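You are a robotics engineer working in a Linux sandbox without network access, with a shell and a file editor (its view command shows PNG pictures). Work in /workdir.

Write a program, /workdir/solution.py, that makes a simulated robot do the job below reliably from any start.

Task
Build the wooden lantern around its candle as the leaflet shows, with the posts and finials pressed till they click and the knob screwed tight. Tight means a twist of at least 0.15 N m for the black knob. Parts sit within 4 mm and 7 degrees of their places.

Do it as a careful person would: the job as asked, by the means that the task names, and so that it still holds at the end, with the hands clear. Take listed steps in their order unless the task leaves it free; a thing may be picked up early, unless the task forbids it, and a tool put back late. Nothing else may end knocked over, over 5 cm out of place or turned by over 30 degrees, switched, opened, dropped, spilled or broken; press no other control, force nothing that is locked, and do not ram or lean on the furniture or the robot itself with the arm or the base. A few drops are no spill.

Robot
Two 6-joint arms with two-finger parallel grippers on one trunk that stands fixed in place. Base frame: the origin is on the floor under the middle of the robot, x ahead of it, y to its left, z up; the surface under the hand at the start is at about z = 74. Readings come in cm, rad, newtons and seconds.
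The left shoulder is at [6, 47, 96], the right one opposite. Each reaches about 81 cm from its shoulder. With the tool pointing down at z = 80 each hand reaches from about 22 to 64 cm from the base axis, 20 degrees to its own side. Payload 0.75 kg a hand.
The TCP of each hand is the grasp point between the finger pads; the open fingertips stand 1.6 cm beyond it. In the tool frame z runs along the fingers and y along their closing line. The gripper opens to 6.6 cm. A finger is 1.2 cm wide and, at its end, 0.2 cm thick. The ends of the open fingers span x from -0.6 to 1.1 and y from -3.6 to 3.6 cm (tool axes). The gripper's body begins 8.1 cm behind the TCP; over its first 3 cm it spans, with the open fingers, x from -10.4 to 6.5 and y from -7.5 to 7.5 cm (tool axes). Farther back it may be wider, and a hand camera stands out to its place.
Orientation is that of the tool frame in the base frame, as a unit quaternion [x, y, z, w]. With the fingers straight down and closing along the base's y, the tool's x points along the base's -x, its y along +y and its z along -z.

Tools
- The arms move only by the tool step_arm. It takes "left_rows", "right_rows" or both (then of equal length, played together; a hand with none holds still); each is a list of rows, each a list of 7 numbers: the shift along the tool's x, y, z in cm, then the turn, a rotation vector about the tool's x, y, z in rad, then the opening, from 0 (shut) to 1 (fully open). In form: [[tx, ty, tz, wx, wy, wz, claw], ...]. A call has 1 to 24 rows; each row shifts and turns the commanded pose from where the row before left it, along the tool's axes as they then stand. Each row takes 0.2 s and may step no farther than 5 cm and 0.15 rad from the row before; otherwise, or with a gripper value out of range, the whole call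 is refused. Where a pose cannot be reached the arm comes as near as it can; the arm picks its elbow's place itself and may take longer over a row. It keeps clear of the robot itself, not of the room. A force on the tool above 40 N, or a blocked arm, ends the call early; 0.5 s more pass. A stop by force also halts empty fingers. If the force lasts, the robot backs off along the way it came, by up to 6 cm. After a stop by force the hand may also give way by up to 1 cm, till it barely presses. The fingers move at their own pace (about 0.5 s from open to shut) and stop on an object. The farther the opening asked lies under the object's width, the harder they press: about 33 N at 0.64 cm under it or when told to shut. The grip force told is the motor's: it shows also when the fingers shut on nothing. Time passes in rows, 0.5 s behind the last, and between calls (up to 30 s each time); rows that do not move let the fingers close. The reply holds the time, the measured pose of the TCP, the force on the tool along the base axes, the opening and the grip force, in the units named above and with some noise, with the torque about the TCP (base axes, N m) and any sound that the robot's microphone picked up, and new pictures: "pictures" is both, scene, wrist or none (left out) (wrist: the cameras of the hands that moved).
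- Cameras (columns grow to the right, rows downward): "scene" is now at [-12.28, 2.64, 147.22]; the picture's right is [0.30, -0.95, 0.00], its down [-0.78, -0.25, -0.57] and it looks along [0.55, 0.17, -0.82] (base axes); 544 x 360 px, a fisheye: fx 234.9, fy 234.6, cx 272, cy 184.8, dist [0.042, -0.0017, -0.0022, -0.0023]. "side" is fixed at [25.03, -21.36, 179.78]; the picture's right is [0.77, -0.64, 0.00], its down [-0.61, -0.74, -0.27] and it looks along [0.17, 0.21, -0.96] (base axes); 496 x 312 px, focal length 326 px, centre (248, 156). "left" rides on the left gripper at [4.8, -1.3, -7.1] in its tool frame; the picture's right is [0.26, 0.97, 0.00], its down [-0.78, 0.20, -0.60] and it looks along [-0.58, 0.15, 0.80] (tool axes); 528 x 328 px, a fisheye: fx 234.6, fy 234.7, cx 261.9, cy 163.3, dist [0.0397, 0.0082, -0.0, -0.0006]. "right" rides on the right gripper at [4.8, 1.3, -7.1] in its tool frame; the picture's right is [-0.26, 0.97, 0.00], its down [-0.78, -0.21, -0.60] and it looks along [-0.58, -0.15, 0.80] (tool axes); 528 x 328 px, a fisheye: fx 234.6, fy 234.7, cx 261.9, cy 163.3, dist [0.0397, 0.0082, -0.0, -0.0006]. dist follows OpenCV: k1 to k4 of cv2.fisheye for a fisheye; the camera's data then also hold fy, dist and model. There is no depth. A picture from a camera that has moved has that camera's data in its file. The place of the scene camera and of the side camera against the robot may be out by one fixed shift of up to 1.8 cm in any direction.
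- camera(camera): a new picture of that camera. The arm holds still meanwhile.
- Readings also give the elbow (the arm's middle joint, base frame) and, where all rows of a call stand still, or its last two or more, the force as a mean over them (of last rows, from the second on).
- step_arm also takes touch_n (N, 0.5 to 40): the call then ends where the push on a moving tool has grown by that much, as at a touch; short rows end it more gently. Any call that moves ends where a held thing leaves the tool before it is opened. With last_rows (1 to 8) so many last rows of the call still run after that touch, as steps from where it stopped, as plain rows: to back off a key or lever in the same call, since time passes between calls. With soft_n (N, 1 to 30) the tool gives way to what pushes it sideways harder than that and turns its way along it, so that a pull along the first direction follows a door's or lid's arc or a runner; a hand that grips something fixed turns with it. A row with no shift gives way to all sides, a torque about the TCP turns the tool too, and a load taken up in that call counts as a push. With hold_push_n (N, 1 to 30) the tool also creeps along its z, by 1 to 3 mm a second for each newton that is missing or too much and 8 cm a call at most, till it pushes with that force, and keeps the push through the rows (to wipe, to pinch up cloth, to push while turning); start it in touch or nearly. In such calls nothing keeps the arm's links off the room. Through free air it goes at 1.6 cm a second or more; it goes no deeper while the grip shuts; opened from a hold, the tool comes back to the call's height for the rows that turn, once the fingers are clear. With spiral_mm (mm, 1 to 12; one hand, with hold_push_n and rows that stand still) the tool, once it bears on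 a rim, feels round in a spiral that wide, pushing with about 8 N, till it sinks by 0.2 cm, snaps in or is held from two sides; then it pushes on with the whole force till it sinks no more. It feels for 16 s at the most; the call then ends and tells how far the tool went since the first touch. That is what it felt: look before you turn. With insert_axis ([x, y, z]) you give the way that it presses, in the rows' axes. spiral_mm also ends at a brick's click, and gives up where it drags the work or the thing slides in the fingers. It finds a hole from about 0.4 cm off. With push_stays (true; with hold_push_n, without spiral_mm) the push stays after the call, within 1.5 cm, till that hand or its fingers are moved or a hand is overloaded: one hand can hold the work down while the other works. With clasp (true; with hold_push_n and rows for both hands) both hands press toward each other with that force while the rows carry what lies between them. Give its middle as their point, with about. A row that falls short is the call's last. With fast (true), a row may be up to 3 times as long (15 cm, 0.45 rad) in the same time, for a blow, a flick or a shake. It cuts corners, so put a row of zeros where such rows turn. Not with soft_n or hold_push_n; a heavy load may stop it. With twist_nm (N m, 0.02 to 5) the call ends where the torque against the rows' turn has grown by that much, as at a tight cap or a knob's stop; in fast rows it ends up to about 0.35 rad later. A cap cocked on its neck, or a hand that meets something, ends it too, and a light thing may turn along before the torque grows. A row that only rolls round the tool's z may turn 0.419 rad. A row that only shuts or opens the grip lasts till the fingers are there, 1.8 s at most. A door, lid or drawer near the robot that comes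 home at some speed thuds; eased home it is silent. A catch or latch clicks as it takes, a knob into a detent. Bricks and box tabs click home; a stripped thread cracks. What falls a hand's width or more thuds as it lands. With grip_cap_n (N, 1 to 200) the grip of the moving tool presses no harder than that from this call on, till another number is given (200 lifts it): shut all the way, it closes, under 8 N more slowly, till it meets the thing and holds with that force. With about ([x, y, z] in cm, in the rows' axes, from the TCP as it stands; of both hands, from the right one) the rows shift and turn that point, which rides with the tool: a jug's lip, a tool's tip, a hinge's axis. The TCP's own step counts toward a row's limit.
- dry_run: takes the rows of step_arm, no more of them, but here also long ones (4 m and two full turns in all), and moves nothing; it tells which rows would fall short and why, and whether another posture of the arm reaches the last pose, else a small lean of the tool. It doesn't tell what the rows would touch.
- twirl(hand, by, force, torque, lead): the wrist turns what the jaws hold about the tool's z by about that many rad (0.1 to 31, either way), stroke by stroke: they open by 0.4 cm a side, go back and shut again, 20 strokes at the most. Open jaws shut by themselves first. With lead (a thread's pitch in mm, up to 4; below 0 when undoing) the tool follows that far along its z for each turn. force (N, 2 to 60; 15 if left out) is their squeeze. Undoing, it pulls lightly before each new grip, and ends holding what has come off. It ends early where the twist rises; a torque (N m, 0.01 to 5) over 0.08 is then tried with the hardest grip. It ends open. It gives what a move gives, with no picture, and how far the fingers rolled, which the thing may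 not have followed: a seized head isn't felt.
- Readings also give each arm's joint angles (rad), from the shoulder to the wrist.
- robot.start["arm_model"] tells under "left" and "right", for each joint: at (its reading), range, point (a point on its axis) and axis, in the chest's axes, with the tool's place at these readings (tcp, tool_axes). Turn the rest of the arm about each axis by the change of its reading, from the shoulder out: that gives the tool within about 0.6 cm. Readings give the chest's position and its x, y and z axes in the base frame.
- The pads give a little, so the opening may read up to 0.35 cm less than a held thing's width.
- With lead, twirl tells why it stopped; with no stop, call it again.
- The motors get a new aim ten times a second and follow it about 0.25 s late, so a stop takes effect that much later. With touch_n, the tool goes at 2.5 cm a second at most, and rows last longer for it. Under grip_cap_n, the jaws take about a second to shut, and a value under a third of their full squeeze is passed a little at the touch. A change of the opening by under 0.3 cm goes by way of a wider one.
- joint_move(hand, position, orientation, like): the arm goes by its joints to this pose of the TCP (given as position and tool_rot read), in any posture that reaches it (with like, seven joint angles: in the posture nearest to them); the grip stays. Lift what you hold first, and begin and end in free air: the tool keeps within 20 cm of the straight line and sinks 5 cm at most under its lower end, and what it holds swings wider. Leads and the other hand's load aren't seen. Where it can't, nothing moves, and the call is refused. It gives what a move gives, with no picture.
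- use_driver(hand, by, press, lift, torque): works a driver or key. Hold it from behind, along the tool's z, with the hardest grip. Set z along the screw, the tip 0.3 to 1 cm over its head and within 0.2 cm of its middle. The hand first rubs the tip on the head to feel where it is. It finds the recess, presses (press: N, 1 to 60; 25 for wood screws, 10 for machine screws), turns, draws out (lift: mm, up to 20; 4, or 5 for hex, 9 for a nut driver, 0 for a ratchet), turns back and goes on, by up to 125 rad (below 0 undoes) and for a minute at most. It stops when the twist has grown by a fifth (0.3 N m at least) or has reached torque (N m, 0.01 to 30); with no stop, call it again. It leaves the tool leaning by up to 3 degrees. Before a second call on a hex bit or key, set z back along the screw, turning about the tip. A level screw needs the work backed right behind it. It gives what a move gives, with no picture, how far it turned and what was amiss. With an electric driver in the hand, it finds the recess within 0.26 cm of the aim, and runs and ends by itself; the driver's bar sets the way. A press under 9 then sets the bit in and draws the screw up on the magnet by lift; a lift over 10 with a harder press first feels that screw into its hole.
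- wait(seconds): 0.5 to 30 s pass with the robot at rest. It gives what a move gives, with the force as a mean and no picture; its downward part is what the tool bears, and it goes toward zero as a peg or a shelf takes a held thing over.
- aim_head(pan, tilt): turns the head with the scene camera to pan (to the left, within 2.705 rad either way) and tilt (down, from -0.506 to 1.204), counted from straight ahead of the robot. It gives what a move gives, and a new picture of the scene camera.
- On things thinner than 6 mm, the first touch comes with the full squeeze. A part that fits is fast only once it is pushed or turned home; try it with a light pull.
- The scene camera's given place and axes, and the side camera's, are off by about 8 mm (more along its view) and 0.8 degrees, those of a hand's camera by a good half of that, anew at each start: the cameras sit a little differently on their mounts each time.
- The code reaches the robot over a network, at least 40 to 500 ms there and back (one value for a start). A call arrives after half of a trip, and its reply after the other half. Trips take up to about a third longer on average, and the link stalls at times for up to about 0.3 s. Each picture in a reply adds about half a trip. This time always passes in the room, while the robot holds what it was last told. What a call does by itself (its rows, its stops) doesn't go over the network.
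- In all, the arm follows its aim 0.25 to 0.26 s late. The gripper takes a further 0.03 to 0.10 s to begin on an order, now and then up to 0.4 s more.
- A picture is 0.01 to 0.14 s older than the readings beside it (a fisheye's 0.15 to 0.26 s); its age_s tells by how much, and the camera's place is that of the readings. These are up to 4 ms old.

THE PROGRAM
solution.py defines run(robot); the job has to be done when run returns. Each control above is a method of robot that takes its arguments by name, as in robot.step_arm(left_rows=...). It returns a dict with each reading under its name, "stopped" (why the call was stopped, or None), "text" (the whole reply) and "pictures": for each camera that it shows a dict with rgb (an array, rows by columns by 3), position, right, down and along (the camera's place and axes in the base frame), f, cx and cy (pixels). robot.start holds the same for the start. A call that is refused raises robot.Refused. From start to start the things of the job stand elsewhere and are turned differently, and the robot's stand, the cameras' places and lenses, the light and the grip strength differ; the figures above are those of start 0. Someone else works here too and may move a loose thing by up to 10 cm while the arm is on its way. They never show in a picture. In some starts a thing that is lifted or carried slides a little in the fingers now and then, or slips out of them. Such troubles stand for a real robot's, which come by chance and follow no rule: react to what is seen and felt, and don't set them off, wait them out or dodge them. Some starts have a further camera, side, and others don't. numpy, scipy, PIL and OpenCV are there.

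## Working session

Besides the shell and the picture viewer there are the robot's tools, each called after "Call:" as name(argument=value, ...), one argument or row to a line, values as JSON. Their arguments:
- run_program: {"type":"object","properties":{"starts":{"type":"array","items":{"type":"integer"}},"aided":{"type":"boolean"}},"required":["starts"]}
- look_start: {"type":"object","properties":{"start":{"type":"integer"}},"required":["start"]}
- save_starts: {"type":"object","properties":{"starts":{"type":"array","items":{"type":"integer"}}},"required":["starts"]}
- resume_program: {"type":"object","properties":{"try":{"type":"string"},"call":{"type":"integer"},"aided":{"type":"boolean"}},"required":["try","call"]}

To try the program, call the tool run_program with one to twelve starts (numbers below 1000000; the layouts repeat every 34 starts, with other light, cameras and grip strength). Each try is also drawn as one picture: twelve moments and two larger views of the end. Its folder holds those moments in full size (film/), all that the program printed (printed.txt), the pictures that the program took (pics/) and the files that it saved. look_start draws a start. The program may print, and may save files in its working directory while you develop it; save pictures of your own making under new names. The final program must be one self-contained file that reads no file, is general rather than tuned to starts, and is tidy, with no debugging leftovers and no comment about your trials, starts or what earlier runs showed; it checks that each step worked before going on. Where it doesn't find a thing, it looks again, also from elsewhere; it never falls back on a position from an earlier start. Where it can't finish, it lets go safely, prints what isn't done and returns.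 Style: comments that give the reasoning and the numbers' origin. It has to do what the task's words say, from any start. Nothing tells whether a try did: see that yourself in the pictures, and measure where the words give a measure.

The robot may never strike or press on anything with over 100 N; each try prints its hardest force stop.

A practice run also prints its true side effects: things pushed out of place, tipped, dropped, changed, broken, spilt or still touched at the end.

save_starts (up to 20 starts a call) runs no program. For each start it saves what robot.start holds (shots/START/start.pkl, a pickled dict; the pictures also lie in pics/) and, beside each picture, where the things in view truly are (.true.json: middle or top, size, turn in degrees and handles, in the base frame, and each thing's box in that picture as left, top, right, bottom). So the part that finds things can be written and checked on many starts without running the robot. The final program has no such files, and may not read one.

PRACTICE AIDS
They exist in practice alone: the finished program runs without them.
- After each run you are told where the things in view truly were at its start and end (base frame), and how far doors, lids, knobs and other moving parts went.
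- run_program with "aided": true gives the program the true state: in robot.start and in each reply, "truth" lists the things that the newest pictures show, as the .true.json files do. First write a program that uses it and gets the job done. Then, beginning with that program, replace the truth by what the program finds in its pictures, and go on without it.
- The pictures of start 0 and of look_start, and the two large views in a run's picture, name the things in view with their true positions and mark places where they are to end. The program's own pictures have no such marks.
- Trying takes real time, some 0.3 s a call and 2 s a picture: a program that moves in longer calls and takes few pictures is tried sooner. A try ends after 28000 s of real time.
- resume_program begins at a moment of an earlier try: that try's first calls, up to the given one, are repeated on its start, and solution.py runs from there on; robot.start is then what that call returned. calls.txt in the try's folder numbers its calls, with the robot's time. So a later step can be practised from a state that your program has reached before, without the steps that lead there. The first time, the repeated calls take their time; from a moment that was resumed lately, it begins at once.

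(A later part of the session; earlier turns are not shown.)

```bash
cd /workdir; cat src/d_finding.py src/e_room.py src/f_hand.py
```

```text
# ---------------------------------------------------------------- finding things

def box_corners(middle, half):
    return middle + half * np.array(list(itertools.product((-1, 1), repeat=3)))


class Finder:
    """Finds things in pictures whose poses are known: by colour in a view from above, then by edges."""
    # For each kind: its colour, the height at which it is widest, that width, and whether it is round.
    LOOKS = {'tray': (GREEN, 1.0, TRAY_SIZE, False), 'base': (BROWN, 1.6, (14.5, 14.5), False),
             'roof': (WHITE, 2.8, (13.2, 13.2), False), 'candle': (CREAM, 5.0, (4.4, 4.4), True),
             'dish': (BROWN, 1.3, (5.8, 5.8), True), 'bead': (WHITE, 1.9, (2.1, 2.1), True),
             'knob': (BLACK, 1.8, (3.0, 3.0), True), 'finial': (BLACK, 1.2, (1.8, 1.8), True),
             **{name: (BROWN, 1.1, (wide, wide), False) for name, wide in BLOCK_WIDTHS.items()}}
    AREA = np.array([[14.0, -78.0], [92.0, 70.0]])   # all of the table that either arm can reach

    def __init__(self, world):
        self.world = world
        self.probe = Thing(world, None, pose(), np.zeros(6))   # stands in for a guess while it is tested
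        self.front = None   # the table's front edge, as x = front[0] + front[1] * y

    def floor_at(self, place):
        """The height of what a thing would stand on here."""
        for tray in self.world.of('tray'):
            if (abs(carry(inverse(tray.pose()), place)[:2]) < np.array(TRAY_SIZE) / 2).all():
                return TABLE + TRAY_FLOOR
        return TABLE

    def on_table(self, places, margin=0.0):
        return places[..., 0] > self.front[0] + self.front[1] * places[..., 1] + margin

    def from_above(self, pictures, colour, height, cell, known=()):
        """The colour on a level plane and how well each cell was seen, leaving out what known things hide."""
        x, y = (np.arange(low, high, cell) for low, high in self.AREA.T)
        grid = np.stack(np.meshgrid(x, y, [TABLE + height], indexing='ij'), -1)[:, :, 0]
        total, weight = np.zeros(grid.shape[:2], np.float32), np.zeros(grid.shape[:2], np.float32)
        coarse = grid[::4, ::4]   # the projection is smooth, so every fourth cell is enough
        index = np.mgrid[:len(x), :len(y)].astype(np.float32) / 4
        for picture in pictures:
            free = picture.free.copy()
            for thing in known:
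                for block in thing.shape.blocks:
                    picture.blot(free, carry(thing.pose(), box_corners(*block)), 1)
            way = picture.T[:3, 3] - coarse
            sharpness = np.maximum(way[..., 2], 0) ** 4 / norm(way) ** 6 * 30 ** 2   # near and steep counts most
            maps = np.dstack([picture.pixels(coarse), sharpness]).astype(np.float32)
            u, v, sharpness = cv2.split(cv2.remap(maps, index[1], index[0], cv2.INTER_LINEAR, borderMode=cv2.BORDER_REPLICATE))
            seen = sharpness * cv2.remap(free, u, v, cv2.INTER_NEAREST)
            total += seen * cv2.remap(picture.paint[colour], u, v, cv2.INTER_LINEAR) / 255
            weight += seen
        return grid, total / (weight + 1e-6), np.minimum(weight / 0.02, 1)

    def find_front_edge(self, pictures):
        """The table begins where the brown floor and the robot's black stand end."""
        grid, brown, seen = self.from_above(pictures, BROWN, 0, 0.5)
        off = (brown + self.from_above(pictures, BLACK, 0, 0.5)[1] > 0.5) * seen
        on = seen - off
        split = (np.cumsum(off - 1.5 * on, 0)[:70]).argmax(0)
        columns = np.flatnonzero((abs(grid[0, :, 1]) < 45) & (split > 0) & (seen[split + 3, np.arange(len(split))] > 0.9))
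        x, y = grid[split[columns], columns, 0] + 0.25, grid[0, columns, 1]
        lines = [(np.median(x - slope * y), slope) for slope in np.arange(-0.3, 0.3, 0.01)]
        self.front = min(lines, key=lambda line: np.minimum(abs(x - line[0] - line[1] * y), 1.5).sum())

    def find_leaflet(self, picture):
        """The leaflet is the one leaning sheet that is full of print and has plain wall around it."""
        light = picture.tones[..., 0].astype(np.float32)
        printed = cv2.morphologyEx(light, cv2.MORPH_BLACKHAT, np.ones((7, 7))) > 0.15 * cv2.dilate(light, np.ones((7, 7)))
        printed = cv2.blur(cv2.morphologyEx(printed.astype(np.float32), cv2.MORPH_CLOSE, np.ones((9, 9))), (3, 3))
        wide, high = SHAPES['leaflet'].half[1], SHAPES['leaflet'].height
        sheet = [(0, y, z) for y in np.linspace(2 - wide, wide - 2, 10) for z in np.linspace(2, high - 2, 8)]
        around = [(0, y, z) for y in (-wide - 0.5, wide + 0.5) for z in np.linspace(8, high, 10)]
        around += [(0, y, high + 1) for y in np.linspace(-wide, wide, 12)]
        places = np.mgrid[52:84:0.7, -25:25:0.7, TABLE:TABLE + 1].reshape(3, -1).T
        options = []
        for yaw in np.arange(-0.3, 0.31, 0.05):
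            R = about_z(yaw) @ about_y(LEAFLET_LEAN)
            inside, outside = (picture.sample(printed, picture.pixels(places[:, None] + np.array(points) @ R.T)).mean(1)
                               for points in (sheet, around))
            options.append(((inside - outside).max(), pose(places[(inside - outside).argmax()], R)))
        return self.world.add('leaflet', max(options, key=lambda option: option[0])[1], spread(1.0, 0.01, 0.01, 0.04))

    def guesses(self, kind, pictures, count, known):
        """The poses at which the kind's colour fills its outline and stops there, best first."""
        colour, height, size, is_round = self.LOOKS[kind]
        cell = max(0.25, size[0] / 24)
        grid, paint, seen = self.from_above(pictures, colour, height, cell, known)
        band = max(0.7, size[0] / 10)
        half = int((norm(size) / 2 + band) / cell) + 1
        cells = np.mgrid[-half:half + 1, -half:half + 1].transpose(1, 2, 0) * cell
        yaws = [0] if is_round else np.radians(np.arange(-30, 31, 5) if kind == 'tray' else np.arange(-45, 45, 10))
        scores = []
        for yaw in yaws:
            beyond = norm(cells) - size[0] / 2 if is_round else (abs(cells @ about_z(yaw)[:2, :2]) - np.array(size) / 2).max(-1)
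            means = []
            for kernel, doubt in (((beyond < 0) & (beyond > -2 * band), 0.25), ((beyond > 0) & (beyond < band), 0.05)):
                kernel = (kernel / kernel.sum()).astype(np.float32)
                means.append(cv2.filter2D(paint * seen, -1, kernel) / (cv2.filter2D(seen, -1, kernel) * (1 - doubt) + doubt))
            scores.append(means[0] - means[1])
        best = np.max(scores, 0)
        if self.front is not None:
            best *= self.on_table(grid)
        found = []
        for _ in range(count):
            i, j = np.unravel_index(best.argmax(), best.shape)
            if best[i, j] < 0.2:
                break
            place = grid[i, j] * [1, 1, 0]
            floor = TABLE if kind in ('tray', 'base') else TABLE + 1.4 if kind == 'roof' else self.floor_at(place)
            found.append((float(best[i, j]), upright(place + floor * UP, yaws[np.argmax([score[i, j] for score in scores])])))
            best[norm(grid[..., :2] - place[:2]) < 0.7 * size[1]] = 0
        return found

    def settle(self, thing, pictures, doubt):
        """Fits one thing to its four best pictures; returns the share of its edges found, and how many were sought."""
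        start, prior, middle = thing.pose(), np.diag(np.asarray(doubt, float) ** -2), thing.middle()
        others = [(other.shape, other.pose()) for other in self.world.things if other is not thing]
        sights = []
        for picture in sorted(pictures, key=lambda picture: norm(picture.T[:3, 3] - middle)):
            if len(sights) < 4 and picture.has(picture.free, picture.pixels(middle)):
                sights += [sight for sight in [Sight(picture, thing, start, others)] if sight.count >= 10]
        for reach in (16, 12, 8, 5, 3.5, 2.5)[2 * (thing.shape.height < 5):] if sights else ():
            for sight in sights:
                sight.project(thing.pose())
                sight.search(reach)
            to_middle = np.block([[np.eye(3), skew(thing.pose()[:3, 3] - thing.middle())], [np.zeros((3, 3)), np.eye(3)]])
            H, g = (sum(terms) for terms in zip(*(sight.evidence() for sight in sights)))
            step = np.linalg.solve(to_middle.T @ H @ to_middle + prior, to_middle.T @ g + prior @ step_to(start, thing.pose()))
            thing.put(nudged(thing.pose(), step), doubt)
        return agreement(sights), sum(sight.worth.sum() for sight in sights)

    def find(self, kinds, pictures):
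        """Adds to the world those of the kinds that show in the pictures, the clearest first."""
        kinds, found = list(kinds), []
        for group in (('roof', 'candle'), tuple(self.LOOKS)):   # tall things hide small ones
            options, known = [], [thing for thing in self.world.things if thing.kind != 'tray']
            for kind in sorted(set(kinds) & set(group)):
                self.probe.kind, self.probe.shape = kind, SHAPES[kind]
                for score, T in self.guesses(kind, pictures, kinds.count(kind) + 3, known):
                    self.probe.put(T, self.doubt(kind, 0.6))
                    share, worth = self.settle(self.probe, pictures, self.doubt(kind, 0.6))
                    options.append((share * worth / (worth + 4) + 0.3 * score, kind, self.probe.pose()))
            for merit, kind, T in sorted(options, key=lambda option: -option[0]):
                taken = any(norm(T[:2, 3] - thing.pose()[:2, 3]) < 0.8 * max(thing.shape.half[0], SHAPES[kind].half[0])
                            for thing in found if thing.kind != 'roof')
                if merit > 0.6 and kind in kinds and not taken:
                    found.append(self.world.add(kind, T, self.doubt(kind, 0.25)))
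                    kinds.remove(kind)
        return found

    @staticmethod
    def doubt(kind, shift):
        """Loose parts stand flat, but the roof may lie askew on a rim or on other parts."""
        return spread(shift, shift, shift / 5, shift / 4) if kind == 'roof' else spread(shift, 0.02, 0.003, shift / 3)


# ---------------------------------------------------------------- keeping clear

def skin(shape, spacing):
    """Points all over a shape's surface."""
    found = []
    for (middle, half), rounded in zip(shape.blocks, shape.rounding):
        grid = np.stack(np.meshgrid(*(np.linspace(-1, 1, int(2 * h / spacing) + 2) for h in half)), -1).reshape(-1, 3)
        grid = grid[abs(grid).max(1) > 0.999]
        if rounded:
            grid[:, :2] *= (abs(grid[:, :2]).max(1) / (norm(grid[:, :2]) + 1e-9))[:, None]
        found.append(middle + grid * half)
    return np.vstack(found)


def bulk(gap, load=None):
    """The hand, with its load as a shape and a pose in the tool frame, as balls: rows of x, y, z and radius."""
    sections = np.array(FINGER)[::-1]
    points = []
    for z in (1.6, 1.1, 0.5, -0.3, -1.2, -2.3, -3.4, -4.7, -5.9, -7.0):
        back, front, thick = (np.interp(z, sections[:, 0], sections[:, k]) for k in (1, 2, 3))
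        points += [(x, side * (gap / 2 + y), z, 0) for side in (-1, 1)
                   for x in (back, (back + front) / 2, front) for y in (0, thick / 2, thick)]
    balls = [points, np.pad(GRIPPER_SKIN, ((0, 0), (0, 1)), constant_values=0.6)]
    if load is not None:
        shape, T = load
        balls.append(np.pad(carry(T, skin(shape, np.clip(shape.radius / 4, 0.6, 1.6))), ((0, 0), (0, 1))))
    return np.vstack(balls)


GRIPPER_SKIN = skin(SHAPES['gripper'], 2.4)


class Room:
    """The table and what stands on it, as boxes with rounded upright edges."""
    FAR = 5.0   # gaps wider than this are not told apart

    def __init__(self, placed):
        blocks = [(T[:3, :3], carry(T, middle), half, rounded) for shape, T in placed
                  for (middle, half), rounded in zip(shape.blocks, shape.rounding)]
        self.axes, self.middles, halves, self.rounding = map(np.array, zip(*blocks))
        self.cores = halves - np.outer(self.rounding, [1, 1, 0])
        self.extents = (abs(self.axes) @ halves[..., None])[..., 0] + self.FAR

    def gap(self, T, balls, upward=1.0):
        """The least gap round the balls at pose T. Gaps above a thing count upward times their size."""
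        points, radii = carry(T, balls[:, :3]), balls[:, 3]
        near = ((self.middles + self.extents > points.min(0)) & (self.middles - self.extents < points.max(0))).all(1)
        out = abs((points - self.middles[near, None]) @ self.axes[near]) - self.cores[near, None]
        x, y = out[..., 0], out[..., 1]
        side = np.hypot(np.maximum(x, 0), np.maximum(y, 0)) + np.minimum(np.maximum(x, y), 0) - self.rounding[near, None]
        gaps = np.maximum(side - radii, (out[..., 2] - radii) * upward)
        return min(gaps.min(initial=self.FAR), (points[:, 2] - radii - TABLE).min() * upward)


def apart(T0, T1):
    """How far the hand's outermost parts, some 25 cm round the TCP, move between two poses."""
    step = step_to(T1, T0)
    return np.hypot(norm(step[:3]), 25 * norm(step[3:]))


class Router:
    """Finds a way through the room for one hand, as straight runs of its joints."""

    def __init__(self, hand, room, balls):
        self.hand, self.room, self.balls = hand, room, balls

    def gap(self, q):
        T, points, _ = linkage(self.hand.side, q)
        forearm = np.c_[np.linspace(points[2], points[3], 8), np.full(8, 4.0)]
        return min(self.room.gap(self.hand.pose(q), self.balls), self.room.gap(pose(), forearm))

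    def length(self, q0, q1):
        poses = [linkage(self.hand.side, q)[0] for q in np.linspace(q0, q1, 4)]
        return sum(apart(a, b) for a, b in zip(poses, poses[1:])) + 1e-3

    def run(self, q0, q1, least):
        """Rows from q0 to q1, slow at both ends and near things, and their cost; None if the gap is too small."""
        length, done, cost, rows, gap = self.length(q0, q1), 0.0, 0.0, [], self.gap(q0)
        while done < length:
            step = min(np.clip(0.9 * gap, 0.7, 3.2), 0.6 + 0.7 * done, 0.25 + 0.5 * (length - done))
            done = min(done + step, length)
            rows.append(q0 + (q1 - q0) * done / length)
            gap = self.gap(rows[-1])
            if gap < least or not np.isfinite(strain(rows[-1] * [1, 1, 1, 1, 1, 0] + [0, 0, 0.05, 0, 0.05, 0])):
                return None, np.inf
            cost += step * (1 + 3 * max(3.0 - gap, 0) ** 2)   # soft joints sway by a centimetre or two
        return rows, cost

    def lifted(self, q, height):
        """The posture raised by this height, and drawn in where the arm is too short for that."""
        T = shifted(linkage(self.hand.side, q)[0], height * UP)
        wrist = T[:3, 3] - T[:3, 2] * HAND_LENGTH - SHOULDER[self.hand.side]
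        too_far = norm(wrist[:2]) - np.sqrt(max(57.5 ** 2 - wrist[2] ** 2, 0))
        return joints_for(self.hand.side, shifted(T, -max(too_far, 0) * unit(wrist * [1, 1, 0])))

    def way(self, q0, q1):
        least = min(0.8, self.gap(q0) - 0.25, self.gap(q1) - 0.25)
        stops = [q0, q1] + [self.lifted(q, height) for q in (q0, q1) for height in (3, 7, 12, 18, 25)]
        stops.append(self.lifted((q0 + q1) / 2, 20))
        chance, runs = np.random.default_rng(0), {}
        for _ in range(3):
            stops = stops[:2] + [q for q in stops[2:] if np.isfinite(strain(q)) and self.gap(q) > least]
            poses = [linkage(self.hand.side, q)[0] for q in stops]
            costs = np.array([[runs[a.tobytes(), b.tobytes()][1] if (a.tobytes(), b.tobytes()) in runs
                               else max(apart(Ta, Tb), 25 * abs(a - b)[5]) for b, Tb in zip(stops, poses)]
                              for a, Ta in zip(stops, poses)])
            while True:   # only the runs of the cheapest way are tried out, till one holds no surprise
                total, before = dijkstra(costs + 8, indices=0, return_predecessors=True)
                if not np.isfinite(total[1]):
                    break
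                legs = [(before[1], 1)]
                while legs[0][0]:
                    legs.insert(0, (before[legs[0][0]], legs[0][0]))
                keys = [(stops[i].tobytes(), stops[j].tobytes()) for i, j in legs]
                if all(key in runs for key in keys):
                    return [q for key in keys for q in runs[key][0]]
                for (i, j), key in zip(legs, keys):
                    if key not in runs:
                        runs[key] = self.run(stops[i], stops[j], least)
                        costs[i, j] = runs[key][1]
            stops += [self.lifted(q + chance.normal(0, [0.15, 0.15, 0.2, 0.2, 0.3, 0.6]), chance.uniform(0, 15))
                      for q in (q0, q1) for _ in range(10)]
        raise Trouble(f'the {self.hand.side} hand has no clear way')


# ---------------------------------------------------------------- one arm

def camera_pose(data):
    U, _, V = np.linalg.svd(np.array([data['right'], data['down'], data['along']]).T)
    return pose(data['position'], U @ V)


class Hand:
    """Moves one arm, whose joints trail their commands by friction and sag.

    A joint only follows once its command leads it by a certain angle. That lead is added to each
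    command, for the direction that the joint is to go in, and is learnt anew from each free move.
    """
    # The leads in rad, measured on these arms: the middle between both directions and half their
    # difference, each as a constant and as a share of the joint's load.
    SAG = np.array([[0, -4, 1.5, 0, -5, 0], [0, -6, 0, 0, 0, 0]]) / 1000
    PLAY = np.array([[3, 8, 8, 4, 6, 4], [0, 3, 0, 0, 0, 0]]) / 1000
    TICK = 0.00153   # the step of the joint readings
    OPEN = 6.6

    def __init__(self, robot, world, side, hands):
        self.robot, self.side, self.hands = robot, side, hands
        start = robot.start
        self.wrist = Wrist(world, side, self.angles(start))
        tool = pose(start[f'{side}_position'], Rotation.from_quat(start[f'{side}_tool_rot']).as_matrix())
        mount = inverse(tool) @ camera_pose(start['pictures'][side])
        self.camera = Camera(world, mount, [0.35, 0.35, 0.5] + [0.006] * 3, self.wrist)   # the task's mounting error
        self.fingers = Thing(world, 'fingers', pose(), [0.08] * 3 + [0.002] * 3, self.wrist)
        self.command, self.claw, self.held = self.q, 1.0, None
        self.learnt, self.way = np.zeros((2, 6)), np.zeros(6)
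        self.read(start)

    def angles(self, reply):
        return np.array(reply[f'{self.side}_joint angles'])[READINGS] * SIGNS[self.side]

    @property
    def q(self):
        return self.wrist.q

    def read(self, reply):
        if (self.angles(reply) != self.q).any():
            self.wrist.read(self.angles(reply))
        self.gap = reply[f'{self.side}_finger_gap']

    def call(self, tool, **arguments):
        reply = getattr(self.robot, tool)(**arguments)
        for hand in self.hands.values():
            hand.read(reply)
        return reply

    def pose(self, q=None):
        """Where the fingers truly are, now or at the readings q."""
        return self.wrist.pose(q) @ self.fingers.local()

    def posture(self, T):
        """Roughly the readings at any number of poses; good enough to judge their strain."""
        errors = self.wrist.world.x[self.wrist.errors]
        return joints_for(self.side, pose(-errors[9:12]) @ T) - errors[:6]

    def joints(self, T, near=None):
        """The readings at which the fingers truly have the pose T, by Newton's method."""
        q = self.posture(T) if near is None else near
        for _ in range(6):
            miss = step_to(T, self.pose(q))
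            if norm(miss * [1, 1, 1, 20, 20, 20]) < 0.005:
                break
            tool, points, axes = linkage(self.side, q)
            q = q + np.clip(np.linalg.solve(np.vstack([cross(axes, tool[:3, 3] - points).T, axes.T]), miss), -0.3, 0.3)
        if norm(miss[:3]) > 0.1 or q[2] < CRANK + 0.2 or q[4] < 0.12 or (q < LOWEST).any() or (q > HIGHEST).any():
            raise Trouble(f'the {self.side} hand cannot reach there')
        return q

    def balls(self, gap=None):
        load = self.held and (self.held.shape, inverse(self.pose()) @ self.held.pose())
        return bulk(self.gap if gap is None else gap, load)

    def solids(self, q=None):
        """The hand and forearm as obstacles for the other hand."""
        _, points, axes = linkage(self.side, self.q if q is None else q)
        forearm = pose(points[2], np.c_[cross(axes[2], axes[3]), axes[2], axes[3]])
        return [(SHAPES['gripper'], self.pose(q)), (SHAPES['fingers'], self.pose(q)), (SHAPES['forearm'], forearm)]

    def lead(self, q, way):
        load = loads(self.side, q)
        return (self.SAG[0] + self.SAG[1] * load + way * (self.PLAY[0] + self.PLAY[1] * abs(load))
                + np.where(way > 0, self.learnt[1], self.learnt[0]))

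    def rows(self, command):
        """The rows from the last command to this one, each within the tool's limits."""
        count = int(apart(linkage(self.side, self.command)[0], linkage(self.side, command)[0]) / 3.6) + 1
        poses = [linkage(self.side, q)[0] for q in np.linspace(self.command, command, count + 1)]
        self.command = command
        return [[*step_to(inverse(a) @ b, pose()).tolist(), self.claw] for a, b in zip(poses, poses[1:])]

    def play(self, rows, pictures='none', **options):
        for k in range(0, len(rows), 24):
            reply = self.call('step_arm', **{f'{self.side}_rows': rows[k:k + 24]}, **options,
                              pictures=pictures if k + 24 >= len(rows) else 'none')
            if reply['stopped']:
                self.recover()
                raise Trouble(f'the {self.side} arm was stopped: {reply["stopped"]}')
        return reply

    def follow(self, path, free=True, rest=1):
        """Takes the joints through the readings of the path."""
        rows, before, moved = [], self.q, np.zeros(6, bool)
        at = self.q
        for q in path:
            going = abs(q - at) > 0.5 * self.TICK
            self.way, at, moved = np.where(going, np.sign(q - at), self.way), np.where(going, q, at), moved | going
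            rows += self.rows(np.where(going, q + self.lead(q, self.way), self.command))
        reply = self.play(rows + self.rows(self.command) * rest)
        if free:
            stuck = moved & (self.q == before)
            self.learnt[(self.way > 0).astype(int), np.arange(6)] += moved * np.clip(
                0.8 * (at - self.q) + stuck * self.way * 0.5 * self.TICK, -0.008, 0.008)
        return reply

    def line(self, T, step):
        """Readings along the straight line to T, slowing down towards its end."""
        start, path, done = self.pose(), [self.q], 0.0
        length = apart(start, T) + 1e-6
        while done < length:
            done = min(done + min(step, 0.12 + 0.5 * (length - done)), length)
            path.append(self.joints(nudged(start, step_to(T, start) * done / length), path[-1]))
        return path[1:]

    def move(self, T, step=1.0, within=0.3, tries=3):
        """Goes straight to T through free air, and makes good what is missing."""
        for _ in range(tries):
            self.follow(self.line(T, step))
            if apart(self.pose(), T) < within:
                return

    def open(self, gap):
        self.claw = float(np.clip(gap / self.OPEN, 0, 1))
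        self.play(self.rows(self.command) * 2)

    def reckon(self):
        """Gives the arm a command that is known here: rows only tell it steps from its last one."""
        self.command = self.q + self.lead(self.q, np.zeros(6))
        T = linkage(self.side, self.command)[0]
        self.call('joint_move', hand=self.side, position=T[:3, 3].tolist(),
                  orientation=Rotation.from_matrix(T[:3, :3]).as_quat().tolist(),
                  like=np.insert(self.command * SIGNS[self.side], 2, 0).tolist())

    def recover(self):
        self.reckon()

    def hide(self, picture):
        """Leaves this hand and its forearm out of the picture."""
        own = picture.camera is self.camera
        for side in (-1, 1):
            corners = [carry(self.pose(), section) for section in finger_corners(self.gap, side)]
            for near, far in zip(corners, corners[1:]):
                picture.blot(picture.free, np.vstack([near, far]), 3 if own else 1)
        for shape, T in [] if own else self.solids()[::2]:
            for block in shape.blocks:
                corners = carry(T, box_corners(*block))
                if (carry(inverse(picture.T), corners)[:, 2] > 1).all():
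                    picture.blot(picture.free, corners, 2)
```

```bash
cd /workdir; cat u3.py u1.py dev.py build.py sub.py; cat solution.py | tail -80; ls runs
```

```text
from u1 import *
NAME={'lantern base':'base','candle dish':'dish','battery candle':'candle','cross panel':'panel','corner post':'post','roof plate':'roof','large roof block':'large block','medium roof block':'medium block','small roof block':'small block','white bead':'bead','black knob':'knob','small finial':'finial'}
def alltruth(L):
    T=[]
    for e in L[1:]:
        for t in e[2].get('truth',[]):
            if t['name'] in NAME and not any(u[0]==NAME[t['name']] and norm(u[1][:2]-t['centre'][:2])<.5 for u in T): T.append((NAME[t['name']],np.array([*t['centre'][:2],t['foot_top_z'][0]]),np.radians(t['yaw']),t['tilt']))
    return T
def survey(s,draw=False,passes=2):
    L=oldlog(rundir(s)); W=World(); F=Finder(W); r=L[0][2]; wr={};cam={};fin={}
    for h in HANDS:
        wr[h]=Wrist(W,h,qof(r,h)); cam[h]=Camera(W,inverse(tool(r,h))@campose(r['pictures'][h]),[.35,.35,.5]+[.006]*3,wr[h]); fin[h]=Thing(W,'fingers',pose(),[.08]*3+[.002]*3,wr[h])
    d=L[3][2]['pictures']['scene']; head=Camera(W,campose(d),[.8]*3+[.012]*3); pic=Picture(d,head)
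    for kind,n in(('tray',2),('base',1)):
        G=F.guesses(kind,[pic],n,[])
        for sc,T in sorted(G,key=lambda g:-g[1][1,3]): W.add(kind,upright(T[:3,3],wrap(yaw_of(T),np.pi)),spread(1.5,.02,.002,.08))
    lt,rt=W.of('tray'); W.add('rack',pose(),spread(.2,.01,.001,.005),lt); W.add('sticks',pose(),spread(.2,.01,.001,.005),rt)
    for x in RACK_PLACES:
        W.add('post',pose((x,POST_ROW,TRAY_FLOOR)),spread(.1,.01,.006,.02),W.of('rack')[0]); W.add('panel',upright((x,PANEL_ROW,TRAY_FLOOR),np.pi/2),spread(.15,.01,.015,.015),W.of('rack')[0])
    S=W.study(pic,W.of('tray','base')); ims=[overlay(pic,d['rgb'],S)]; shots=[]
    for ps in range(passes):
        if ps:
            W.P[:]=0
            for h in HANDS:
                W.P[wr[h].errors,wr[h].errors]=np.diag(Wrist.DOUBT**2)*.25;W.P[wr[h].rest,wr[h].rest]=np.diag(Wrist.WANDER**2); cam[h].loosen([.2]*3+[.004]*3); fin[h].loosen([.2]*3+[.002]*3)
            for t in W.things: t.loosen(spread(.3,.02,.002,.01) if t.parent is None else spread(.1,.01,.005,.005))
        shots=[]; ims=ims[:1]; sh=[]
        for e in [L[i] for i in (9,7,6,10,5,11,4,8,12,20,18,17,21,16,22,15,19,23)]:
            r=e[2]
            for h in r.get('pictures',{}):
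                if r[h+'_finger_gap']<3: continue
                wr[h].read(qof(r,h)); gap=r[h+'_finger_gap']; fin[h].shape=finger_shape(gap); p=Picture(r['pictures'][h],cam[h]); S0=W.study(p,[fin[h]],1)
                for side in(-1,1):
                    C=[carry(fin[h].pose(),c) for c in finger_corners(gap,side)]
                    for a,b in zip(C,C[1:]): p.blot(p.free,np.vstack([a,b]),3)
                S=W.study(p,W.things,8 if len(shots)%9<2 and not ps else 2); p.q=wr[h].q; p.h=h; p.rgb=r['pictures'][h]['rgb']; shots.append(p)
                sh.append(np.average([x.share for x in S.values()],weights=[x.count+1e-6 for x in S.values()]))
                if draw: ims.append(overlay(p,p.rgb,{**S,**S0}))
        print(s,np.round(sh,1))
    return L,W,F,wr,cam,fin,shots,ims
def align(W,T):
    A=[];B=[]
    for t in W.of('base','post','panel'):
        m=t.pose()[:3,3]; c=[x[1] for x in T if x[0]==t.kind]
        if c: c=min(c,key=lambda c:norm(c-m)); A.append(m);B.append(c)
    A=np.array(A);B=np.array(B); a=A-A.mean(0);b=B-B.mean(0); y=np.arctan2((a[:,0]*b[:,1]-a[:,1]*b[:,0]).sum(),(a[:,:2]*b[:,:2]).sum()); R=about_z(y)
    G=pose((B.mean(0)-R@A.mean(0))*[1,1,0],R); return G,norm((carry(G,A)-B)[:,:2]).max()
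if __name__=='__main__':
    for s in map(int,sys.argv[2:]):
        t=time.time(); L,W,F,wr,cam,fin,shots,ims=survey(s,True,int(sys.argv[1])); T=alltruth(L); G,e=align(W,T)
        print('   max err',e.round(2),'fin',[W.x[fin[h].unknowns][:3] for h in HANDS],'rack',W.of('rack')[0].local()[:2,3],W.of('sticks')[0].local()[:2,3],round(time.time()-t,1))
    sheet([ims[i] for i in(1,4,7,10,11,13)],2,'v/a.png',.9)
# survey calibration with rough truth as the start values
import build; open('lib.py','w').write(build.source())
from lib import *
from dev import *
import sys,time
CAM={'left':(4.81,-1.27,-7.07),'right':(4.81,1.27,-7.07)}
def campose(p):
    U,_,V=np.linalg.svd(np.array([p['right'],p['down'],p['along']]).T); return pose(p['position'],U@V)
def tool(r,h): return pose(r[h+'_position'],Rotation.from_quat(r[h+'_tool_rot']).as_matrix())
def qof(r,h): return np.array(r[h+'_joint angles'])[READINGS]*SIGNS[h]
def overlay(pic,rgb,sights,sc=2):
    im=cv2.resize(rgb,None,fx=sc,fy=sc,interpolation=cv2.INTER_CUBIC)
    cs,_=cv2.findContours(cv2.resize(pic.free,None,fx=sc,fy=sc,interpolation=0),cv2.RETR_LIST,cv2.CHAIN_APPROX_SIMPLE); cv2.drawContours(im,cs,-1,(90,90,255),1)
    for s in sights.values():
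        if s.count==0: continue
        s.project(s.thing.pose()); good=np.zeros(s.count,bool)
        if hasattr(s,'found'): good=s.hit&(abs(((s.found-s.spots)*s.across).sum(1))<1.1)
        for u,g in zip((s.spots+.5)*sc-.5,good): cv2.circle(im,(int(u[0]*16),int(u[1]*16)),16,(0,255,255) if g else (255,0,0),-1,cv2.LINE_AA,4)
    return im
if __name__=='__main__':
    s=int(sys.argv[1]); L=oldlog(rundir(s)); W=World(); h='right'; r=L[0][2]
    wr=Wrist(W,h,qof(r,h)); cam=Camera(W,inverse(tool(r,h))@campose(r['pictures'][h]),[.5]*3+[.008]*3,wr)
    fin=Thing(W,'fingers',pose(),[.1]*3+[.005]*3,wr); ims=[]
    for i in (21,23,24):
        r=L[i][2]; wr.read(qof(r,h)); gap=r[h+'_finger_gap']; fin.shape=finger_shape(gap); t=time.time(); pic=Picture(r['pictures'][h],cam); print(time.time()-t)
        S=W.study(pic,[fin]); print(time.time()-t,gap,S[fin].share,W.x[cam.unknowns])
        for side in(-1,1):
            C=[carry(fin.pose(),c) for c in finger_corners(gap,side)]
            pic.blot(pic.free,np.vstack(C[:2]),3); pic.blot(pic.free,np.vstack(C[1:]),3)
        ims.append(overlay(pic,r['pictures'][h]['rgb'],S))
    sheet(ims,2,'v/a.png',.9)
import pickle,glob,os,json,numpy as np
from PIL import Image
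from tools import sheet,truth
np.set_printoptions(precision=2,suppress=True,linewidth=200)
def rundir(s,n=None):
    return sorted(glob.glob(f'/workdir/runs/{"*" if n is None else "%03d"%n}_start{s}'))[-1]
def attach(d,replies):
    F={c:iter(sorted(glob.glob(f'{d}/pics/*_{c}.png'),key=lambda f:int(os.path.basename(f).split('_')[0]))) for c in('left','right','scene','side')}
    for r in replies:
        for c,p in r.get('pictures',{}).items():
            p['file']=next(F[c]); p['rgb']=np.array(Image.open(p['file']).convert('RGB'))
def oldlog(d):
    L=pickle.load(open(d+'/log.pkl','rb')); attach(d,[e[2] for e in L]); return L
import glob,sys
def source(upto='z'):
    return ''.join(open(f).read() for f in sorted(glob.glob('/workdir/src/*.py')) if f.split('/')[-1][0]<=upto)
if __name__=='__main__':
    s=source()
    open('/workdir/lib.py','w').write(s)
    for f in sys.argv[1:]: s+='\n\n'+open(f).read()
    open('/workdir/solution.py','w').write(s)
def sub(f,a,b,n=1):
    f=f if '/' in f or f.endswith('.py') else __import__('glob').glob('/workdir/src/'+f+'_*.py')[0]
    s=open(f).read(); assert s.count(a)>=1,(f,a); assert n==0 or s.count(a)==n,(f,a,s.count(a)); open(f,'w').write(s.replace(a,b))
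    if abs(c)>1: return None
    b=np.arccos(c); q0=np.arctan2(w[1],w[0]); q1=np.arctan2(np.hypot(w[0],w[1]),w[2])-np.arctan2(L2*np.sin(b),L1+L2*c)-A1; q2=b+A1
    M=(Rz(q0)@Ry(q1+q2)).T@R
    q4=np.arccos(np.clip(M[2,2],-1,1)); q3=np.arctan2(M[1,2],M[0,2]); q5=np.arctan2(M[2,1],-M[2,0])
    S=[np.array([q0,q1,q2,q3,q4,q5]),np.array([q0,q1,q2,wrap(q3+np.pi),-q4,wrap(q5+np.pi)])]
    if near is None: near=np.array([0,0,0,0,1,0])
    S.sort(key=lambda q:np.abs(q-near)[3:].sum())
    for q in S:
        if (q>=LO).all() and (q<=HI).all(): return q
    return None
def pose(r,h): return np.array(r[h+'_position']),Rot.from_quat(r[h+'_tool_rot']).as_matrix()
def joints(r,h): return np.array(r[h+'_joint angles'])[IDX]*SG[h]
def aim(az,tilt,roll=0.): return Rz(az)@Ry(-tilt)@DOWN@Rz(roll)
import pickle,time,os
np.set_printoptions(precision=3,suppress=True,linewidth=200)
LOG=[]
class Bot:
    def __init__(s,robot):
        s.r=robot; s.last=robot.start; LOG.append(('start',{},robot.start,None))
        s.cmd={h:pose(s.last,h) for h in SH}; s.grip={'left':1.,'right':1.}
        s.qc={h:ik(h,*s.cmd[h],joints(s.last,h)) for h in SH}
    def q(s,h): return ik(h,*pose(s.last,h),joints(s.last,h))
    def call(s,name,tag=None,**k):
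        r=getattr(s.r,name)(**k)
        if 'left_position' in r: s.last=r
        LOG.append((name,k,r,dict(tag=tag,qc=dict(s.qc))))
        ex=[l for l in r['text'].split('\n') if not l.startswith(('time','left_','right_','chest','head pan')) and 'joints allow' not in l]
        if ex or r.get('stopped'): print(f'[{len(LOG)-1}] {name} {tag} stopped={r.get("stopped")}',ex)
        return r
    def play(s,h,Q,pictures='none',tag=None,**k):
        rows=[];p0,R0=s.cmd[h]
        for q in Q:
            p,R=fk(h,q); rows.append([float(x) for x in [*(R0.T@(p-p0)),*lg(R0.T@R),s.grip[h]]]); p0,R0=p,R
        s.cmd[h]=(p0,R0); s.qc[h]=np.array(Q[-1])
        while rows:
            r=s.call('step_arm',tag=tag,**{h+'_rows':rows[:24]},pictures=pictures if len(rows)<=24 else 'none',**k); rows=rows[24:]
        return r
    def move(s,h,p,R=None,grip=None,step=3.5,astep=.14,hold=0,joint=False,**k):
        p0,R0=s.cmd[h]; R=R0 if R is None else R; p=np.array(p,float)
        if grip is not None: s.grip[h]=grip
        q0=s.qc[h]; q1=ik(h,p,R,None if joint else q0)
        if q1 is None: print('UNREACHABLE',h,p); return
        if joint:
            P=[fk(h,q0+(q1-q0)*t) for t in np.linspace(0,1,41)]
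            n=int(np.ceil(max(max(np.linalg.norm(a[0]-b[0])/step,np.linalg.norm(lg(a[1].T@b[1]))/astep) for a,b in zip(P,P[1:]))*40+1e-6))
            Q=[q0+(q1-q0)*(i+1)/n for i in range(n)]
        else:
            w=lg(R0.T@R); n=int(max(1,np.ceil(np.linalg.norm(p-p0)/step),np.ceil(np.linalg.norm(w)/astep))); Q=[]
            for i in range(n):
                q0=ik(h,p0+(p-p0)*(i+1)/n,R0@rv(w*(i+1)/n),q0)
                if q0 is None: print('PATH FAIL'); return s.move(h,p,R,step=step,hold=hold,joint=True,**k)
                Q.append(q0)
        return s.play(h,Q+[Q[-1]]*hold,**k)
    def settle(s,h,p,R,n=2,**k):
        s.move(h,p,R); qt=ik(h,np.array(p,float),R,s.qc[h])
        for i in range(n): r=s.play(h,[s.qc[h]+qt-s.q(h)]*2,**(k if i==n-1 else {}))
        return r
    def view(s,h,target,az,tilt,d,roll=0,**k):
        R=aim(az,tilt,roll); return s.move(h,np.array(target)-R@[-1.5,0,d],R,hold=2,pictures='wrist',**k)
def save(): pickle.dump(LOG,open('log.pkl','wb'))
VIEWS=[(32,-46,100,-.2,0),(34,-26,98,0,.9),(38,-10,98,.2,-.7),(46,-24,98,.15,-1.7),(38,-10,102,.5,-2.9),(52,-16,101,.6,-2.9),(60,-40,101,.6,-2.9),(44,-52,101,.5,-2.9)]
def run(robot):
    b=Bot(robot)
    try:
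        for h in SH:
            p,R=b.cmd[h]; m=1 if h=='right' else -1
            b.move(h,[30,-50*m,108],aim(-.12*m,0),joint=True)
        b.call('aim_head',pan=0,tilt=.9)
        for h in SH:
            m=1 if h=='right' else -1
            for x,y,z,t,ro in VIEWS:
                p=np.array([x,y*m,z]); az=np.arctan2(*(p-SH[h])[1::-1])
                b.move(h,p,aim(az,t,ro*m),joint=True,hold=2,pictures='wrist',tag='survey')
            for g in (.5,.15):
                b.move(h,p,grip=g,hold=4,pictures='wrist',tag='finger')
            b.move(h,[30,-50*m,108],aim(-.12*m,0),joint=True,grip=1.)
    finally:
        for e in LOG:
            for p in e[2].get('pictures',{}).values(): p.pop('rgb',None)
        save()
003_start0
004_start0
004_start2
004_start5
005_start0
005_start21
005_start32
006_start13
007_start20
008_start27
009_start34
009_start35
009_start36
009_start37
009_start38
009_start39
009_start40
009_start41
009_start42
009_start43
009_start44
009_start45
```

View /workdir/start0/pics/000_side.png

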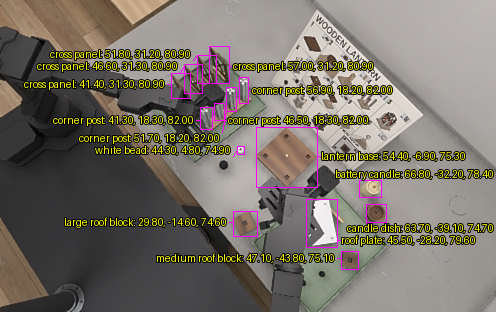

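View /workdir/runs/009_start36/film.png

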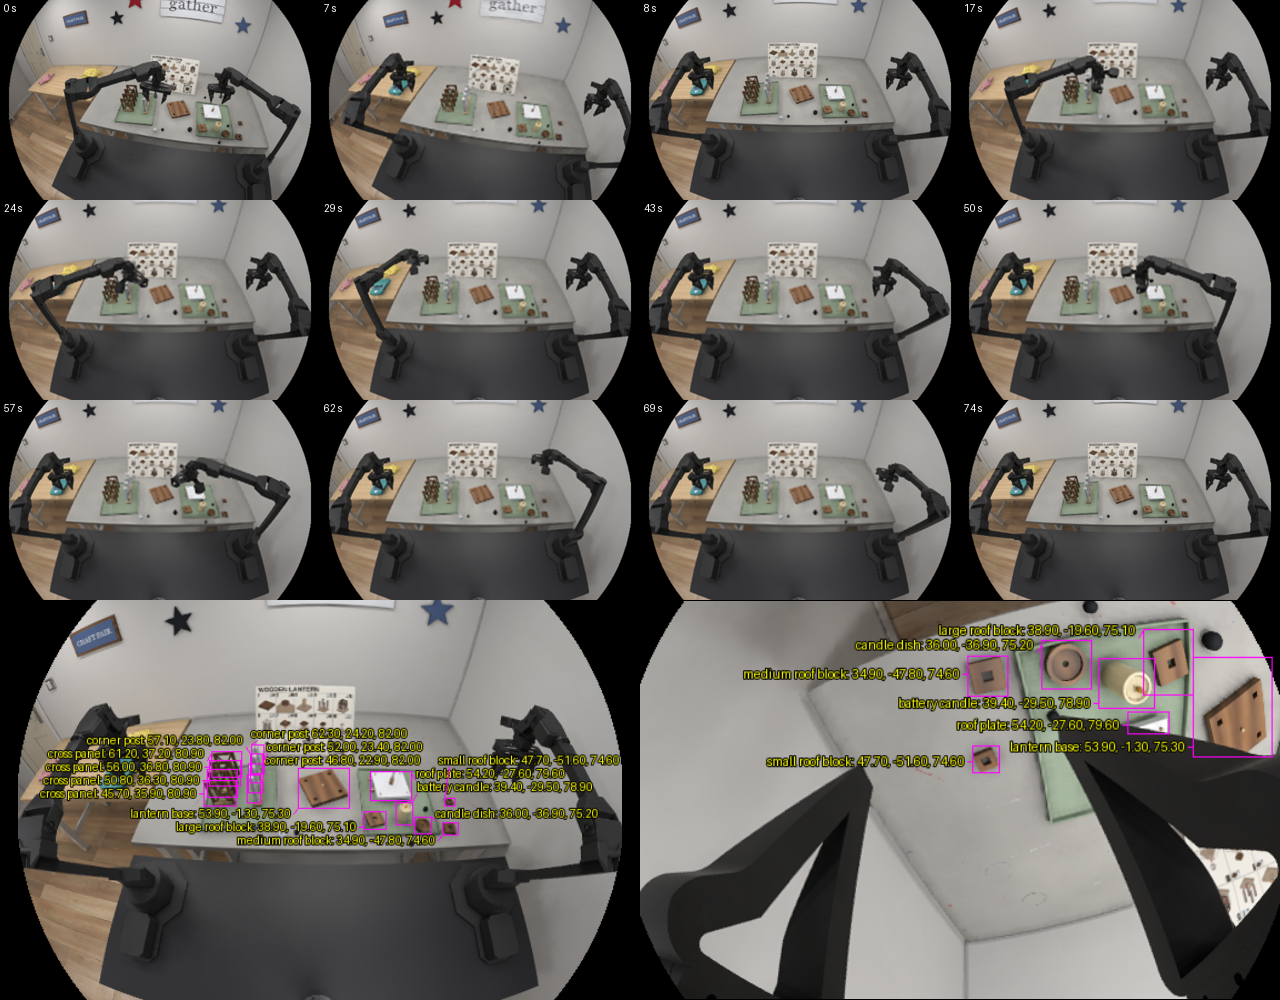

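```bash
cd /workdir; cat u13.py; ls exp; cat tools.py | head -40; cat runs/009_start36/calls.txt | head -30
```

```text
from u3 import *
KINDS=['roof','candle','dish',*BLOCK_WIDTHS,'bead','knob']+['finial']*4
def cached(s):
    f=f'v/sv{s}.pkl'
    if not os.path.exists(f):
        L,W,F,wr,cam,fin,shots,ims=survey(s,False,1); T=alltruth(L); G,e=align(W,T); d=L[3][2]['pictures']['scene']
        head=Camera(W,campose(d),[.8]*3+[.012]*3); hp=Picture(d,head); W.study(hp,W.things); hp.rgb=d['rgb']
        pickle.dump((W,shots,hp,T,G),open(f,'wb'))
    W,shots,hp,T,G=pickle.load(open(f,'rb'))
    for t in W.things: t.shape=SHAPES[t.kind]
    return W,shots,hp,T,G
if __name__=='__main__':
  ims=[]
  for s in map(int,sys.argv[1:]):
    W,shots,hp,T,G=cached(s); F=Finder(W); t0=time.time()
    lf=F.find_leaflet(hp); a=lf.pose()[:2,3].copy(); t1=time.time(); F.find_front_edge(shots+[hp]); t2=time.time()
    LOG=[]; old=F.settle
    def st(t,p,d):
        r=old(t,p,d); LOG.append((t.kind,carry(G,t.pose()[:3,3]),r)); return r
    F.settle=st
    found=F.find(KINDS,shots+[hp]); t3=time.time()
    tr=W.of('tray')
    print(s,'leaflet',a-(tr[0].pose()[:2,3]+tr[1].pose()[:2,3])/2,'front',np.round(F.front,2),round(F.front[0]+F.front[1]*tr[0].pose()[1,3]-tr[0].pose()[0,3],1),'t %.1f %.1f %.1f'%(t1-t0,t2-t1,t3-t2))
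    out=[]
    for k,c,yaw,tilt in T:
        if k not in KINDS: continue
        m=[t for t in found if t.kind==k and norm((carry(G,t.pose()[:3,3])-c)[:2])<1.5]
        if m: out.append('%s %.2f'%(k[:3],norm((carry(G,m[0].pose()[:3,3])-c)[:2]))); found.remove(m[0])
        else: out.append('MISS %s %s %s'%(k,c[:2],[(x[0],round(x[2][0],2),round(x[2][1])) for x in LOG if norm((x[1]-c)[:2])<1.5][:3]))
    for t in found:
        if t.kind in('knob','finial'): out.append('%s %.2f'%(t.kind[:3],[x[2][0] for x in LOG if norm(x[1]-carry(G,t.pose()[:3,3]))<.01][0])); continue
        print('    EXTRA',t.kind,carry(G,t.pose()[:3,3]),[(round(x[2][0],2),round(x[2][1])) for x in LOG if norm(x[1]-carry(G,t.pose()[:3,3]))<.01][:1])
    print('   ',' | '.join(out)); np.set_printoptions(legacy='1.25')
    S={t:W.sight(hp,t) for t in W.things}; ims.append(overlay(hp,hp.rgb,S)[120:540,200:920])
  sheet(ims,3,f'v/a{sys.argv[1]}.png',.9)
base0.py
base1.py
t_drag.py
t_survey.py
import json,pickle,glob,numpy as np
from PIL import Image, ImageDraw
def truth(s):
    T=[]
    for f in sorted(glob.glob(f'shots/{s}/pics/*.true.json')):
        for t in json.load(open(f))['things']:
            if not any(u['name']==t['name'] and u['centre']==t['centre'] for u in T): T.append(t)
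    return T
def start(s): return pickle.load(open(f'shots/{s}/start.pkl','rb'))
def sheet(ims,cols,out,scale=1,labels=None):
    ims=[Image.fromarray(i) if isinstance(i,np.ndarray) else i for i in ims]
    ims=[i.resize((int(i.width*scale),int(i.height*scale)),Image.LANCZOS) for i in ims]
    w=max(i.width for i in ims);h=max(i.height for i in ims)
    S=Image.new('RGB',(w*cols,h*((len(ims)+cols-1)//cols)))
    d=ImageDraw.Draw(S)
    for k,i in enumerate(ims):
        S.paste(i,(k%cols*w,k//cols*h))
        if labels: d.text((k%cols*w+3,k//cols*h+3),str(labels[k]),fill=(255,0,0))
    S.save(out)
import cv2
def cam_R(p): return np.array([p['right'],p['down'],p['along']],float).T
def ray(p,uv):
    uv=np.atleast_2d(np.array(uv,float))
    x=(uv[:,0]-p['cx'])/p['f']; y=(uv[:,1]-p['cy'])/p.get('fy',p['f'])
    if p.get('model')=='fisheye':
        td=np.hypot(x,y)+1e-12; k=p['dist']; t=td.copy()
        for _ in range(8):
            t2=t*t; t-= (t*(1+t2*(k[0]+t2*(k[1]+t2*(k[2]+t2*k[3]))))-td)/(1+t2*(3*k[0]+t2*(5*k[1]+t2*(7*k[2]+t2*9*k[3]))))
        d=np.c_[x/td*np.sin(t),y/td*np.sin(t),np.cos(t)]
    else:
        d=np.c_[x,y,np.ones_like(x)]; d/=np.linalg.norm(d,axis=1)[:,None]
    return d@cam_R(p).T
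def proj(p,X):
    X=np.atleast_2d(X); c=(X-np.array(p['position']))@cam_R(p)
    if p.get('model')=='fisheye':
        r=np.hypot(c[:,0],c[:,1])+1e-12; t=np.arctan2(r,c[:,2]); k=p['dist']; t2=t*t
        s=t*(1+t2*(k[0]+t2*(k[1]+t2*(k[2]+t2*k[3]))))/r
    else: s=1/c[:,2]
    return np.c_[p['cx']+p['f']*c[:,0]*s,p['cy']+p.get('fy',p['f'])*c[:,1]*s]
def tri(obs):
1 3.7 s step_arm
2 6.8 s step_arm
3 8.2 s aim_head
4 10.2 s step_arm
5 12.9 s step_arm
6 17.1 s step_arm
7 19.5 s step_arm
8 23.2 s step_arm
9 25.6 s step_arm
10 28.6 s step_arm
11 31.2 s step_arm
12 33.6 s step_arm
13 36.1 s step_arm
14 41.3 s step_arm
15 43.2 s step_arm
16 46.0 s step_arm
17 50.1 s step_arm
18 52.5 s step_arm
19 56.3 s step_arm
20 58.7 s step_arm
21 61.7 s step_arm
22 64.2 s step_arm
23 66.4 s step_arm
24 68.6 s step_arm
25 73.8 s step_arm
```

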